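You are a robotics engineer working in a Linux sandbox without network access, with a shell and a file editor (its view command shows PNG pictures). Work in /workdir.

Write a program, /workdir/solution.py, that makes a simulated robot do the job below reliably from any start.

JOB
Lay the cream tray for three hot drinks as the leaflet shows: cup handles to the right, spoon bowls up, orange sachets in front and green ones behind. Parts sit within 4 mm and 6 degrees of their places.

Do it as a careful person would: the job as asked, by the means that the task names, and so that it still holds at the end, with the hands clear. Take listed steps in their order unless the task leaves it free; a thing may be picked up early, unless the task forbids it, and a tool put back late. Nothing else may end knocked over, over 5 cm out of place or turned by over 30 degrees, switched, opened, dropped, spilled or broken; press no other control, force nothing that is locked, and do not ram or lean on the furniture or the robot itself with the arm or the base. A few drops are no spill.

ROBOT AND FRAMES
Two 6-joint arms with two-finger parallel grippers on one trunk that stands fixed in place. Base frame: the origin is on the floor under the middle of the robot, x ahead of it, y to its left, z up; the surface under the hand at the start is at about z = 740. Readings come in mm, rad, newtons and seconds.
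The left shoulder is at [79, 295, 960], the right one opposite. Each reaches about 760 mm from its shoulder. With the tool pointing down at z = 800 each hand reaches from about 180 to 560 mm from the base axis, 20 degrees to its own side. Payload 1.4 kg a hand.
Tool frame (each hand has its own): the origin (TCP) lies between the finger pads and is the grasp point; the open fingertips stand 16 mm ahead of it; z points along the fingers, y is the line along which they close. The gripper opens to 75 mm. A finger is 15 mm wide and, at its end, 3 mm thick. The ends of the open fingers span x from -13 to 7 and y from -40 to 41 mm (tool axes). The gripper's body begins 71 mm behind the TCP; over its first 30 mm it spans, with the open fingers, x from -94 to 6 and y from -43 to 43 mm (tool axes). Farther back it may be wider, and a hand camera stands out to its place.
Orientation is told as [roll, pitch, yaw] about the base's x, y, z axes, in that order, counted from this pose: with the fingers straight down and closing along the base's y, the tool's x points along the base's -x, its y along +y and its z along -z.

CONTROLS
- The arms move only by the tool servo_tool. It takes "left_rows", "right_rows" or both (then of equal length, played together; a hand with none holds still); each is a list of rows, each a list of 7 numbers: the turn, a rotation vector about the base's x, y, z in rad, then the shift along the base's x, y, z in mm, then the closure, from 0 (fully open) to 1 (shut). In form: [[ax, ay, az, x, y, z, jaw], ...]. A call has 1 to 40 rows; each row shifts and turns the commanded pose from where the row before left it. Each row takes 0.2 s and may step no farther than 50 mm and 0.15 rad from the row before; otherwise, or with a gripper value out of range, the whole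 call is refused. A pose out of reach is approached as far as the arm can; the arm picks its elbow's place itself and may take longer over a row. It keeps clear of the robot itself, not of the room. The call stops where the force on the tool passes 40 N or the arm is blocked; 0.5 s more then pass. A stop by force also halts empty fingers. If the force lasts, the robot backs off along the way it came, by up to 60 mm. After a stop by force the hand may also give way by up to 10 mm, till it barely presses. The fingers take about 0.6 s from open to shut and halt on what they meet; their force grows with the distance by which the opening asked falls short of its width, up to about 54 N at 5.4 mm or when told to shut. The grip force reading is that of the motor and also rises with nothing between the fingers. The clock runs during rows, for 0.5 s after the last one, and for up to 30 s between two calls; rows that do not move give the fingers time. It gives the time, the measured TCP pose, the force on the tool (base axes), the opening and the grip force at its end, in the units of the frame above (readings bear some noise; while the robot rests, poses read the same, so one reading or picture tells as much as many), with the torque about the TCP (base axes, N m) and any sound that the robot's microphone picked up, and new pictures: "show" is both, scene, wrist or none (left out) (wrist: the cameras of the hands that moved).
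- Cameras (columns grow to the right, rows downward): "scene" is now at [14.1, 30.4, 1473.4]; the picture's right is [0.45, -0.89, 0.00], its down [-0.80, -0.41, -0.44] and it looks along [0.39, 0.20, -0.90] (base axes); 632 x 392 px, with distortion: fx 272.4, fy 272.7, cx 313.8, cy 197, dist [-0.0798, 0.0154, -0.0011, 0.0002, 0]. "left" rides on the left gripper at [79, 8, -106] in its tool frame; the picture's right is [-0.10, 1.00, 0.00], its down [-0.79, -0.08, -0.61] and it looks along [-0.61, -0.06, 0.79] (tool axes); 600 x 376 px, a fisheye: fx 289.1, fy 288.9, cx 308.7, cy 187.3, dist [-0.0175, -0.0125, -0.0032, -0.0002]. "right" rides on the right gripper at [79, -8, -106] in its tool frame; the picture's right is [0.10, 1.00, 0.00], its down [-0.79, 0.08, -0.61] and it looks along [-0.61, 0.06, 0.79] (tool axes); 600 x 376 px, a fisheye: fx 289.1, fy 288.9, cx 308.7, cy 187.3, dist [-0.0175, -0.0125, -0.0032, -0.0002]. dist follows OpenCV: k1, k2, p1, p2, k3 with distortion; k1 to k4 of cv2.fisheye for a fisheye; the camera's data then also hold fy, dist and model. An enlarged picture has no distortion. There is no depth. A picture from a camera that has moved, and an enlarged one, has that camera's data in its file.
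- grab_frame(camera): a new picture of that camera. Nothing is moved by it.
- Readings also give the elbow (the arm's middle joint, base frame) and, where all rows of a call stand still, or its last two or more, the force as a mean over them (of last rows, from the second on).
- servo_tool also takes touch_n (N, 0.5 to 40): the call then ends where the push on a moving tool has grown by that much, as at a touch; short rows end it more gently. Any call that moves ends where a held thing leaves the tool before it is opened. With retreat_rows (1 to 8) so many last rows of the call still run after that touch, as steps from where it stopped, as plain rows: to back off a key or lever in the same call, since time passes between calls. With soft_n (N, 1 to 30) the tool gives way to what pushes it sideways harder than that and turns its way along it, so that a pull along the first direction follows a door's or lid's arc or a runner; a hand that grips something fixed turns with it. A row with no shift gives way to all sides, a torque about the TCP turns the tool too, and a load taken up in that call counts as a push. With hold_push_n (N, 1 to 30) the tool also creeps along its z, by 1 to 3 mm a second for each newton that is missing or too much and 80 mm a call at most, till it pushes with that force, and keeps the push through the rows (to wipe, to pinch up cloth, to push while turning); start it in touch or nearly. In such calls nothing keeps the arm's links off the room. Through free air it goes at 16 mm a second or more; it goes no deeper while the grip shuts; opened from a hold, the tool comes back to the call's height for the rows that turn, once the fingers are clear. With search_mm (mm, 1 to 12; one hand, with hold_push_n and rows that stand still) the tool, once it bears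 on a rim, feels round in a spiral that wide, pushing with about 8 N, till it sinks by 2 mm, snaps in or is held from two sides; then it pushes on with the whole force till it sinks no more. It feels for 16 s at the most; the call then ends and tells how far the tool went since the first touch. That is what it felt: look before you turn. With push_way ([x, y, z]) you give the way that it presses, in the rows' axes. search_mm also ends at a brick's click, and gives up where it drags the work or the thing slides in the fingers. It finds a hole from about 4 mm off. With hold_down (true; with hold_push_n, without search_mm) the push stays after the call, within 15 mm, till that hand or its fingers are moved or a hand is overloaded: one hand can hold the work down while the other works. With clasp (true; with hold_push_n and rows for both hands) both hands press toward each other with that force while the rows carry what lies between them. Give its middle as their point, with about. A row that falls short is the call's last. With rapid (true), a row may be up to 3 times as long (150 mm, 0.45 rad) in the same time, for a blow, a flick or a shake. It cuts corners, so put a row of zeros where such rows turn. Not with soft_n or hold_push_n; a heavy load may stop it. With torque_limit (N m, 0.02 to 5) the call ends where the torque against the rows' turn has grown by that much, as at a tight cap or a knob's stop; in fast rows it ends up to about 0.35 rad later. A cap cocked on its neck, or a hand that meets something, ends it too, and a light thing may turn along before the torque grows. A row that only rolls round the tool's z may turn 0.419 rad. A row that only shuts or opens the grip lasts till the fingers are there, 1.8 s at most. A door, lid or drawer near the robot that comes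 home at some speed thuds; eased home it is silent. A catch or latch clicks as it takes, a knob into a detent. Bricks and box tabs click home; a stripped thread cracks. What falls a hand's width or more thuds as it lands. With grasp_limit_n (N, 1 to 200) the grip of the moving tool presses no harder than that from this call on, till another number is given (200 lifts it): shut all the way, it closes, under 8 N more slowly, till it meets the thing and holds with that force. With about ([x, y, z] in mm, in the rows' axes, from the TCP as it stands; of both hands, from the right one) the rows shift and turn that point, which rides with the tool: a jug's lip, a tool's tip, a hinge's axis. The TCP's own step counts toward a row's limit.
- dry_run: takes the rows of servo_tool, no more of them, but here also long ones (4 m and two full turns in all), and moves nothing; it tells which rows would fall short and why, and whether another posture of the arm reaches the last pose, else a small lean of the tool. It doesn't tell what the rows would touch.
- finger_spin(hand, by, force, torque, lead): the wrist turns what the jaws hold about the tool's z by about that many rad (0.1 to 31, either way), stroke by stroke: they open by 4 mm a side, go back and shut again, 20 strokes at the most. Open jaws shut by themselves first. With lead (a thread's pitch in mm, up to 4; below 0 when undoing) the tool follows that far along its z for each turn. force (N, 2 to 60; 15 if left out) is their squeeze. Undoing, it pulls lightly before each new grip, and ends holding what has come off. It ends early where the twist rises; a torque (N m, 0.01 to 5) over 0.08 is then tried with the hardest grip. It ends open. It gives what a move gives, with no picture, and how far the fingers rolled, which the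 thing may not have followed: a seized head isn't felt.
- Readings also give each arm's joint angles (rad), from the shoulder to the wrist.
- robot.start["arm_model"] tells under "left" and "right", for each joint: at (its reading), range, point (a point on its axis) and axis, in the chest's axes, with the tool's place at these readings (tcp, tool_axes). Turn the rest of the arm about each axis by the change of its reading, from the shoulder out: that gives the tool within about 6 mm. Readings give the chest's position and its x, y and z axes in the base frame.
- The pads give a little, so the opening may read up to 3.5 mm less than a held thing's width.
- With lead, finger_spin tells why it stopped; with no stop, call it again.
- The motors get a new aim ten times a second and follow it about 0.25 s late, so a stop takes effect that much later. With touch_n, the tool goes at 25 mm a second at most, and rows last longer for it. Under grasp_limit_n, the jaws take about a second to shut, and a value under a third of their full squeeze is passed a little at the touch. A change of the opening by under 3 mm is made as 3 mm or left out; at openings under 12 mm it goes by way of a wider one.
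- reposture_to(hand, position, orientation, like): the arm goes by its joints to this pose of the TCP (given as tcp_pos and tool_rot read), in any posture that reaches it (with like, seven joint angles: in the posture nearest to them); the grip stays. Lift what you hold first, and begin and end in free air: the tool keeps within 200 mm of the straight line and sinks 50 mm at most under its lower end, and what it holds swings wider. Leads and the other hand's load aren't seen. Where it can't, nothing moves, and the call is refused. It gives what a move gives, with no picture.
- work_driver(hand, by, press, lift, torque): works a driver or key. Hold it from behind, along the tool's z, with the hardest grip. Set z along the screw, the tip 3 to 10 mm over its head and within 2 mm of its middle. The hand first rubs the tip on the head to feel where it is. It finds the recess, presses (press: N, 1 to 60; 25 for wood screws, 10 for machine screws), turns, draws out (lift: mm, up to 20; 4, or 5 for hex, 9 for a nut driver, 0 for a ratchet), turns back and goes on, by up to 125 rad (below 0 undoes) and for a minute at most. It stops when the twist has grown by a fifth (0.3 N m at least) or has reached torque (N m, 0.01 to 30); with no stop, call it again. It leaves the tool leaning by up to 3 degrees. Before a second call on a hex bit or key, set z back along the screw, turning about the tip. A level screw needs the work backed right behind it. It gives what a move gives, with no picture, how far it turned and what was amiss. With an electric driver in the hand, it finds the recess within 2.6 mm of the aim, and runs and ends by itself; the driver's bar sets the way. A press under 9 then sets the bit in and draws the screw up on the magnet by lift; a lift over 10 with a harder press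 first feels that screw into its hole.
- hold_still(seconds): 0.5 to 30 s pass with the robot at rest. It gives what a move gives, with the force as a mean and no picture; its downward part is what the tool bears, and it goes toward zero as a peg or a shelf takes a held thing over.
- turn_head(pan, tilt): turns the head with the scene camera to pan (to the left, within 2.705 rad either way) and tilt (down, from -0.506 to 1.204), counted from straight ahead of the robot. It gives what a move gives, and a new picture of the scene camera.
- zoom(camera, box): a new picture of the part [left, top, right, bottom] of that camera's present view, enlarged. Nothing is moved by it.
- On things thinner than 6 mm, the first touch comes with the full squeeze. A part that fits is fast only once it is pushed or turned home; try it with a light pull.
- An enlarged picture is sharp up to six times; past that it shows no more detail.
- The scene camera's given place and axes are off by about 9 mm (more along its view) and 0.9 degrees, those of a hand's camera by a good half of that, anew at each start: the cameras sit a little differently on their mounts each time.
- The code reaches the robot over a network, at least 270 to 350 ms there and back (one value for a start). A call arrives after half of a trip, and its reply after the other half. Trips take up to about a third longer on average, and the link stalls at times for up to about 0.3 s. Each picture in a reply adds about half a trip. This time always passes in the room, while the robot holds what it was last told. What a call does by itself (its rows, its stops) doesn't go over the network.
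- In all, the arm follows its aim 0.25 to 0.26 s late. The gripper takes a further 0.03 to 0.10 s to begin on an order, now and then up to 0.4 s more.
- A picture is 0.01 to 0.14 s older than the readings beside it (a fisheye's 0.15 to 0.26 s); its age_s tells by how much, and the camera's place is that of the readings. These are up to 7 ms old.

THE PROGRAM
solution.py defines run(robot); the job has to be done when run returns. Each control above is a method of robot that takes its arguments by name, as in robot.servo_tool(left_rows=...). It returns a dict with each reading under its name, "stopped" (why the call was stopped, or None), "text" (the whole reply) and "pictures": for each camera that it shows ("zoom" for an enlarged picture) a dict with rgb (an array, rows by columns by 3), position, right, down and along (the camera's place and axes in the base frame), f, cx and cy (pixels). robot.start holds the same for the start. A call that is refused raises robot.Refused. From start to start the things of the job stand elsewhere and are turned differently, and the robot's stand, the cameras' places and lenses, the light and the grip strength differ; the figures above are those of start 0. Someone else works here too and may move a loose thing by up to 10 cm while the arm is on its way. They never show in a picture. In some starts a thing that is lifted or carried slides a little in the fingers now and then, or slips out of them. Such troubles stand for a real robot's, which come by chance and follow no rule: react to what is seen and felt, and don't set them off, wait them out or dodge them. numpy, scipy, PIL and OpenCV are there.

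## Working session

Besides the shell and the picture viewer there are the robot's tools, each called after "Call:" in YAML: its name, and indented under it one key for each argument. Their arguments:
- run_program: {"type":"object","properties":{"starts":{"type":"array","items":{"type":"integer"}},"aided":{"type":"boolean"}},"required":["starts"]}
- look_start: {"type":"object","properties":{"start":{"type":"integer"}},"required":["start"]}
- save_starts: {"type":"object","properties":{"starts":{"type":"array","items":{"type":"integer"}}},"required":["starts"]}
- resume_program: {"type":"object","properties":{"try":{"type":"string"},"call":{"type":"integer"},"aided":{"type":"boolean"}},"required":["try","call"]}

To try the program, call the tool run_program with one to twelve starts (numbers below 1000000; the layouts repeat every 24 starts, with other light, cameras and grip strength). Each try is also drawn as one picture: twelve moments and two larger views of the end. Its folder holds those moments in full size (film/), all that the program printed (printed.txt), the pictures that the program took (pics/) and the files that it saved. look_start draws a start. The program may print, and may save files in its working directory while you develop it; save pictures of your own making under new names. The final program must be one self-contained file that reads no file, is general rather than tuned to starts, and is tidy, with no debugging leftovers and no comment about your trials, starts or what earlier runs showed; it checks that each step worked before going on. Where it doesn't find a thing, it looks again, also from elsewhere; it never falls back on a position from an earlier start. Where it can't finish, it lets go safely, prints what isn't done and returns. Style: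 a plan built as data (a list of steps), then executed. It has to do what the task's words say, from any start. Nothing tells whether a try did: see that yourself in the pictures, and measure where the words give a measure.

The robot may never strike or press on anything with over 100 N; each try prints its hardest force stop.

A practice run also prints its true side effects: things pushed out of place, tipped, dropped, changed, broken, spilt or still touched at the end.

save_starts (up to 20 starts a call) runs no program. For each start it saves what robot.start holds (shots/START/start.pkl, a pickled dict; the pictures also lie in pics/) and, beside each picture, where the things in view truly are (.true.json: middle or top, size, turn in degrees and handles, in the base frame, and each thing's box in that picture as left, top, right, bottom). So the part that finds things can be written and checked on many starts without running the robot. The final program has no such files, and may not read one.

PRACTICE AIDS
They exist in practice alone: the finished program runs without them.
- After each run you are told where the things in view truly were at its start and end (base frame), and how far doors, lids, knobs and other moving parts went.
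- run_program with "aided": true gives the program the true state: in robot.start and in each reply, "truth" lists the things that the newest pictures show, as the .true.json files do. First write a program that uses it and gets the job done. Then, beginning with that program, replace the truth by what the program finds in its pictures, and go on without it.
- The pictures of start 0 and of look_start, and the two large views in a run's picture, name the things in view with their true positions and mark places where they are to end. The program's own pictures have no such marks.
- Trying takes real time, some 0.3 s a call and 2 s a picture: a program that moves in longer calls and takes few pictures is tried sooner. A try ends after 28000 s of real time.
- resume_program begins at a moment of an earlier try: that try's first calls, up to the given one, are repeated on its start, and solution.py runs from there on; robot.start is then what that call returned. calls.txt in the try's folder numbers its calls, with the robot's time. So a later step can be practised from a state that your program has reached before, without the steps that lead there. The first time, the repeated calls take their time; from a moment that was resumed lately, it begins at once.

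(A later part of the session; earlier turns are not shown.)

```bash
cd /workdir; wc -l src/*.py; ls dev
```

```text
    95 src/a_geom.py
   296 src/b_arm.py
   254 src/c_view.py
   567 src/d_shapes.py
   507 src/e_world.py
   318 src/f_plan.py
   293 src/g_skills.py
   306 src/h_run.py
  2636 total
S.pkl
all.sh
armfit.py
base0.py
build.sh
cache
campos.pkl
crop.py
e.py
ed.py
errs.pkl
fake.py
fingercal.py
hs.sh
kin0.py
l0.py
lib.py
mkerrs.py
mm.py
pp.py
r_a.py
r_p.py
r_trk.py
s2.py
shape.py
smoke.py
ss.py
t.py
t1.py
t10.py
t11.py
t12.py
t13.py
t14.py
t15.py
t16.py
t17.py
t18.py
t19.py
t2.py
t20.py
t21.py
t22.py
t23.py
t24.py
t25.py
t3.py
t4.py
t5.py
t6.py
t7.py
t8.py
t9.py
tail.py
traycal.py
v0.py
v1.py
v2.py
v3.py
x_geo.py
x_leaf.py
x_sur.py
x_trk.py
x_tube.py
```

```bash
cd /workdir; cat src/a_geom.py src/b_arm.py
```

```text
from collections import Counter
from contextlib import suppress
from dataclasses import dataclass, replace
from functools import cache
from heapq import heappop, heappush
from itertools import product

import cv2
import numpy as np
from scipy.linalg import block_diag
from scipy.ndimage import maximum_filter
from scipy.spatial.distance import cdist
from scipy.spatial.transform import Rotation
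from scipy.stats import siegelslopes

# ------------------------------------------------------------------ geometry
# Poses are 4 x 4 matrices, lengths are in mm.

X, Y, Z = np.eye(3)
DEG = np.pi / 180


def unit(v):
    v = np.asarray(v, float)
    return v / np.maximum(np.linalg.norm(v, axis=-1, keepdims=True), 1e-9)


def pose(position=(0, 0, 0), rotation=None):
    T = np.zeros(np.shape(position)[:-1] + (4, 4)) + np.eye(4)
    T[..., :3, 3] = position
    if rotation is not None:
        T[..., :3, :3] = rotation
    return T


def rotvec_matrix(v):
    return cv2.Rodrigues(np.asarray(v, float))[0]


def rotvec(R):
    return Rotation.from_matrix(R[:3, :3]).as_rotvec()


def shift(x=0.0, y=0.0, z=0.0):
    return pose((x, y, z))


def turn(axis, degrees):
    return pose(rotation=rotvec_matrix(axis * degrees * DEG))


def inverse(T):
    return pose(-T[:3, :3].T @ T[:3, 3], T[:3, :3].T)


def apply(T, points):
    points = np.asarray(points, float)
    return points @ np.swapaxes(T[..., :3, :3], -1, -2) + (T[..., None, :3, 3] if points.ndim > 1 else T[..., :3, 3])


def nudged(T, delta):
    """T shifted by delta[:3] (mm) and turned about its own origin by delta[3:] (degrees), in outer axes."""
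    return pose(T[:3, 3] + delta[:3], rotvec_matrix(np.asarray(delta[3:]) * DEG) @ T[:3, :3])


def difference(A, B):
    """The delta for which nudged(B, delta) is A."""
    return np.r_[A[:3, 3] - B[:3, 3], rotvec(A[:3, :3] @ B[:3, :3].T) / DEG]


def yaw_of(T):
    return np.arctan2(T[1, 0] - T[0, 1], T[0, 0] + T[1, 1]) / DEG


def tilt_of(T):
    return np.arccos(np.clip(T[2, 2], -1, 1)) / DEG


def wrap(degrees, period=360.0):
    return (degrees + period / 2) % period - period / 2


def upright(x, y, z, yaw=0.0):
    return shift(x, y, z) @ turn(Z, yaw)


def norm(v):
    return float(np.linalg.norm(v))

def note(*words):
    pass

def record(*things):
    pass


# ------------------------------------------------------------------ arm kinematics

DOWN = pose(rotation=np.diag([-1.0, 1.0, -1.0]))
# The joints' ranges for commands, and the narrower ones for plans.
# The elbow is kept bent: near its straight pose, friction reads as a large force.
RANGES = np.array([[-2.5, 2.5], [-1.5, 2.04], [0.48, 3.03], [-1.525, 1.525], [0.2, 2.94], [-2.045, 2.045]])
LIMITS = RANGES + np.outer([0.1, 0.05, 0.08, 0.025, 0.1, 0.035], [1, -1])
UPPER_ARM, FOREARM, FOREARM_BEND, WRIST_LINK = 264.0, np.hypot(60, 245), np.arctan2(60, 245), 74.0
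WRIST_IN_TOOL = np.array([-44.0, 0.0, -166.3])

LINK_MASSES = ((1, (80, 0, 1090), 1.2), (2, (50, 0, 1350), 1.0), (3, (0, 0, 1520), 0.45), (4, (20, -10, 1543), 0.4),
               (5, (25, -80, 1543), 0.7))
ARM_SPHERES = {0: [(70, 0, 930, 55)],
               1: [(80, 0, z, 48) for z in range(970, 1230, 42)],
               2: [(70, 0, 1240, 52), (25, 0, 1280, 45)] + [(20, 0, z, 40) for z in range(1315, 1480, 38)],
               3: [(-5, 0, 1505, 36), (-35, 0, 1543, 38)],
               4: [(20, 0, 1543, 38)]}
FINGER_PROFILE = ((14, -6, 3), (9, -10, 4), (3, -15, 5.2), (-4, -21, 6.2), (-12, -29, 7.6), (-21, -37, 11), (-31, -46, 15),
                  (-42, -62, 20), (-56, -92, 23.5))     # at each z: the x of its back, and its thickness


def hand_spheres(width, side):
    """Spheres (x, y, z, radius) that fill the gripper and its camera, in the tool frame, for one opening or many."""
    fingers = [(x, s * thickness / 2, z, thickness / 2) for z, back, thickness in FINGER_PROFILE for s in (1, -1)
               for x in np.linspace(back + thickness / 2, 6.3 - thickness / 2,
                                    int(np.ceil((6.3 - back) / max(5, thickness))) + (z < -25))]
    body = [(x, y, -76, 15) for x in np.linspace(-82, -7, 5) for y in np.linspace(-29, 29, 4)]
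    body += [(-44, 0, z, 31) for z in (-103, -130)] + [(-82, 0, -98, 16)]
    body += [(x, 0, -119, 11) for x in range(-5, 70, 16)] + [(83, 8 * side, -119, 24)]
    sides = np.r_[np.sign(fingers)[:, 1], np.zeros(len(body))]
    return np.array(fingers + body) + np.multiply.outer(width, np.outer(sides / 2, [0, 1, 0, 0]))


def moved_spheres(T, spheres):
    centres = apply(T, spheres[..., :3])
    return np.concatenate([centres, np.broadcast_to(spheres[..., 3:], centres[..., :1].shape)], -1)


class Chain:
    """Forward and closed-form inverse kinematics of one arm; side is 1 for the left one, -1 for the right."""

    def __init__(self, side):
        self.side = side
        self.points = np.array([[60, 0, 919], [80, 0, 960], [80, 0, 1224], [20, 0, 1469], [20, 0, 1543],
                                [20, 0, 1543]]) + 300.0 * side * Y
        self.axes = np.array([-side * Z, Y, Y, Y, -side * X, Y])
        self.generators = [np.cross(np.eye(3), axis) for axis in self.axes]
        self.rest = pose((64, 133.7 * side, 1543), np.array([X, -side * Z, side * Y]))

    def links(self, q):
        """The motion of each link from its place at zero angles, for angles (..., 6)."""
        T, moves = np.eye(4), []
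        for i, (point, K) in enumerate(zip(self.points, self.generators)):
            angle = np.asarray(q)[..., i, None, None]
            R = np.eye(3) + np.sin(angle) * K + (1 - np.cos(angle)) * (K @ K)
            T = T @ pose(point - R @ point, R)
            moves.append(T)
        return moves

    def tool(self, q):
        return self.links(q)[-1] @ self.rest

    def spheres(self, q):
        """Spheres (x, y, z, radius) that fill the arm up to the wrist."""
        moves = self.links(q)
        return np.concatenate([moved_spheres(moves[link], np.array(balls, float) + [0, 300 * self.side, 0, 0])
                               for link, balls in ARM_SPHERES.items()], -2)

    def weight_torques(self, q):
        moves, torques = self.links(q), np.zeros(np.shape(q))
        for link, centre, mass in LINK_MASSES:
            at = apply(moves[link], np.multiply(centre, [1, self.side, 1]) + 300 * self.side * Y)
            for j in range(1, link + 1):
                lever, axis = (at - apply(moves[j], self.points[j])) / 1000, moves[j][..., :3, :3] @ self.axes[j]
                torques[..., j] += 9.81 * mass * (axis[..., 1] * lever[..., 0] - axis[..., 0] * lever[..., 1])
        return torques

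    def joints(self, T):
        """Joint angles for tool poses (..., 4, 4); for one out of reach, those that come nearest."""
        R, s = T[..., :3, :3], self.side
        wrist = T[..., :3, 3] + R @ WRIST_IN_TOOL - [60, 300 * s, 960]
        heading = np.arctan2(wrist[..., 1], wrist[..., 0])
        out = np.stack([np.cos(heading), np.sin(heading), 0 * heading], -1)
        across = np.cross(Z, out)
        z = R[..., 2]
        z_out = (z * out).sum(-1)
        pitch = np.arctan2(z_out, z[..., 2]) % (2 * np.pi)
        yaw = np.arctan2(np.hypot(z_out, z[..., 2]), -s * (z * across).sum(-1))
        r = (wrist * out).sum(-1) - 20 - WRIST_LINK * np.sin(pitch)
        h = wrist[..., 2] - WRIST_LINK * np.cos(pitch)
        span = np.hypot(r, h)
        cosine = (span ** 2 - UPPER_ARM ** 2 - FOREARM ** 2) / (2 * UPPER_ARM * FOREARM)
        bend = np.arccos(np.clip(cosine, -1, np.cos(RANGES[2, 0] - FOREARM_BEND)))
        shoulder = np.arctan2(r, h) - np.arctan2(FOREARM * np.sin(bend), UPPER_ARM + FOREARM * np.cos(bend))
        elbow = bend + FOREARM_BEND
        x0 = np.cos(pitch)[..., None] * out - np.sin(pitch)[..., None] * Z
        roll = -s * np.arctan2((R[..., 0] * np.cross(z, x0)).sum(-1), (R[..., 0] * x0).sum(-1))
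        return np.stack([-s * heading, shoulder, elbow, pitch - shoulder - elbow, yaw, roll], -1)


# The readings come from the motors. What lies between them and the true hand is estimated from the hand camera:
# joint offsets, place of the arm's base, camera mount, sag under weight, backlash, and a rest that fades with motion.
OFFSET, BASE, MOUNT, SAG, BACKLASH, REST = (slice(6 * i, 6 * i + 6) for i in range(6))
ERROR_MEAN = np.r_[np.zeros(18), 0, 0.02, 0.09, 0.35, 0.3, 0, -.09, -.05, 0, -.05, -.11, -.12, np.zeros(6)]
REST_SPREAD = np.array([0.7, 0.7, 0.6, 0.12, 0.12, 0.14])
ERROR_SPREAD = np.r_[1.0, 1.2, 1.2, 2.5, 2.0, 2.5, 12, 12, 5, 0.6, 0.7, 0.8, 5, 5, 5, 0.2, 0.15, 0.2,
                     1e-3, 0.05, 0.08, 0.25, 0.4, 0.1, np.full(6, 0.04), REST_SPREAD]
FULL_OPENING = 75.0
PARKED = {"left": np.array([-1.7, .25, 1.55, 1.34, 1.57, 0]), "right": np.array([-1.2, .25, 1.55, 1.34, 1.57, 0])}


class Trouble(Exception):
    """Something did not go as planned."""


class NoWay(Trouble):
    """An arm cannot get to where it should."""


class Arm:
    """One arm: its readings, the estimate of where its hand truly is, and its motions."""

    def __init__(self, robot, name):
        self.robot, self.name = robot, name
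        self.side = 1 if name == "left" else -1
        self.chain = Chain(self.side)
        s = self.side
        self.drawn_mount = pose((79.5, 8 * s, -106), Rotation.from_matrix(
            np.array([[-.098 * s, .995, 0], [-.788, -.078 * s, -.611], [-.608, -.06 * s, .792]]).T).as_matrix())
        self.errors, self.covariance = ERROR_MEAN.copy(), np.diag(ERROR_SPREAD ** 2)
        self.q, self.play = None, np.zeros(6)
        self.held = self.held_width = self.grip = self.first_grip = self.clasp = None
        self.read(robot.start)
        self.command = self.reading.copy()
        self.closure = float(np.clip(1 - self.width / FULL_OPENING, 0, 1))

    def read(self, reply):
        name = self.name
        rotation = Rotation.from_euler("xyz", reply[name + "_tool_rot"]).as_matrix()
        self.reading = pose(reply[name + "_tcp_pos"], rotation) @ DOWN
        self.width = float(reply[name + "_grip_width"])
        self.force = np.array(reply[name + "_wrist_force"], float)
        q = np.delete(np.array(reply[name + "_joint angles"], float), 2)
        if self.q is not None:
            self.play = np.clip(self.play + (q - self.q) / 0.004, -1, 1)
            keep = np.ones(len(self.errors))
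            keep[REST] = np.exp(-norm(q - self.q) / 0.6)
            self.errors *= keep
            self.covariance *= np.outer(keep, keep)
            self.covariance[REST, REST] += np.diag((1 - keep[REST] ** 2) * REST_SPREAD ** 2)
        self.q = q
        self.update()

    def update(self):
        self.tool = self.true_pose(self.errors, self.chain.weight_torques(self.q))
        if self.held:
            self.held.pose = self.tool @ self.grip

    def base(self, errors):
        foot = shift(60, 300 * self.side, 960)
        return nudged(foot, errors[BASE]) @ inverse(foot)

    def bending(self, errors, torques):
        return DEG * (errors[OFFSET] + errors[SAG] * torques + errors[BACKLASH] * self.play)

    def true_pose(self, errors, torques):
        T = self.base(errors) @ self.chain.tool(self.q + self.bending(errors, torques))
        return nudged(T @ inverse(self.chain.tool(self.q)) @ self.reading, errors[REST])

    def angles(self, T):
        """The angles that the motors read when the tool truly is at these poses."""
        q = self.chain.joints(inverse(self.base(self.errors)) @ T)
        return q - self.bending(self.errors, self.chain.weight_torques(q))

    def tool_at(self, q):
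        return self.base(self.errors) @ self.chain.tool(q + self.bending(self.errors, self.chain.weight_torques(q)))

    @property
    def mount(self):
        return nudged(self.drawn_mount, self.errors[MOUNT])

    @property
    def parked(self):
        return norm(self.q - PARKED[self.name]) < 0.2

    def spheres(self, tool=None):
        """Spheres that fill the arm and the hand as they stand."""
        tool = self.tool if tool is None else tool
        return np.vstack([self.chain.spheres(self.chain.joints(tool)),
                          moved_spheres(tool, hand_spheres(self.width, self.side))])

    def as_read(self, target):
        """The pose that the motors read when the tool truly is at the target."""
        return self.chain.tool(self.angles(nudged(target, -self.errors[REST])))

    def camera_belief(self):
        """The camera's estimated pose, and how it depends on the error parameters."""
        torques = self.chain.weight_torques(self.q)

        def camera(e):
            return self.true_pose(e, torques) @ nudged(self.drawn_mount, e[MOUNT])
        C = camera(self.errors)
        steps = 0.01 * np.eye(len(self.errors))
        return C, np.array([difference(camera(self.errors + d), C) / 0.01 for d in steps]).T

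    def learn(self, jacobian, mean, covariance):
        """Take in what a fit found about a quantity that depends on the error parameters as the jacobian tells."""
        before = jacobian @ self.covariance @ jacobian.T
        gain = self.covariance @ jacobian.T @ np.linalg.inv(before)
        self.errors = self.errors + gain @ mean
        self.covariance = self.covariance - gain @ (before - covariance) @ gain.T
        self.update()

    def check_grip(self):
        """Fingers that have shut farther than the held thing allows have lost it."""
        if self.held and self.closure == 1 and self.width < self.held_width - max(1.7, self.held_width / 6):
            thing, self.held = self.held, None
            thing.lose()
            self.command = self.reading.copy()
            raise Trouble(f"the {thing.name} slipped from the {self.name} hand")

    def play_rows(self, commands, rest=1, **options):
        """Lead the commanded pose through these poses, one row each."""
        commands = list(commands)
        commands += [commands[-1] if commands else self.command] * rest
        for first in range(0, len(commands), 40):
            rows = []
            for T in commands[first:first + 40]:
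                d = difference(T, self.command)
                rows.append([float(v) for v in (*d[3:] * DEG, *d[:3], self.closure)])
                self.command = T
            reply = self.robot.servo_tool(**{self.name + "_rows": rows}, **options)
            self.read(reply)
            self.check_grip()
            short = [v for k, v in reply.items() if k.startswith(self.name + " hand") and isinstance(v, str)]
            if reply["stopped"] or short:
                self.command = self.reading.copy()
                raise Trouble(f"the {self.name} arm stopped: {reply['stopped'] or short[0]}")
        return reply

    def follow(self, poses, pace, rest=1, **options):
        """Lead the commanded pose along these poses at up to pace mm a row, easing in and out."""
        postures = np.clip(self.chain.joints(np.array([self.command, *poses])), *RANGES.T)
        poses = [self.command, *self.chain.tool(postures[1:])]
        gaps = [difference(b, a) for a, b in zip(poses, poses[1:])]
        turns = np.abs(np.diff(postures, axis=0)).max(1)
        lengths = [max(norm(d[:3]), 6 * norm(d[3:]), 200 * a, 1e-6) for d, a in zip(gaps, turns)]
        marks, speeds = np.r_[0, np.cumsum(lengths)], np.zeros(0)
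        while speeds.sum() * pace < marks[-1]:
            rising = np.arange(len(speeds) + 1) + 1
            speeds = np.minimum(1, np.minimum(rising, rising[::-1]) / 3)
        commands = []
        for s in np.cumsum(speeds) / speeds.sum() * marks[-1]:
            i = min(np.searchsorted(marks, s) - 1, len(gaps) - 1)
            commands.append(nudged(poses[i], gaps[i] * (s - marks[i]) / lengths[i]))
        self.play_rows(commands, rest, **options)

    def swing(self, postures):
        """Go through these angles of the motors, all joints together."""
        postures = [self.chain.joints(self.command), *postures]
        postures = np.vstack([np.linspace(a, b, 13)[1:] for a, b in zip(postures, postures[1:])])
        self.follow(self.chain.tool(postures), 24.0 if self.held else 36.0)

    def miss(self, target, point=(0, 0, 0)):
        """What this point of the tool still lacks of its place when the tool is at the target."""
        return difference(target @ shift(*point), self.tool @ shift(*point))

    def step(self, target, pace=10.0):
        """The soft joints trail their command: move and turn it on by what the tool still lacks of the target."""
        self.follow([nudged(self.command, difference(self.as_read(target), self.as_read(self.tool)))], pace)

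    def creep(self, target, start, end, stride, point=(0, 0, 0), gain=(0.6, 0.6, 0.6)):
        """Follow target(s) from start to end in short steps, each of which makes up for part of the point's miss.

        The turn is left alone: the wrist's joints stick and slip when they are told to make small moves.
        """
        marks = np.linspace(start, end, max(int(np.ceil(abs(end - start) / stride)), 1) + 1)
        for a, b in zip(marks, marks[1:]):
            move = difference(target(b), target(a)) + np.r_[gain * self.miss(target(a), point)[:3], 0, 0, 0]
            self.follow([nudged(self.command, move)], max(6.0, stride))

    def settle(self, target, point=(0, 0, 0), within=0.7):
        for _ in range(4):
            if norm(self.miss(target, point)[:3] * [1, 1, 0.5]) > within:
                self.creep(lambda _: target, 0, 0, 1, point)

    def open_to(self, width, rise=0.0):
        self.closure = float(np.clip(1 - width / FULL_OPENING, 0, 1))
        if abs(self.width - width) > 2:
            self.play_rows([self.command, shift(z=rise) @ self.command], 1)

    def squeeze(self, newtons):
        self.closure = 1.0
        self.play_rows([], 5, grasp_limit_n=newtons)
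```

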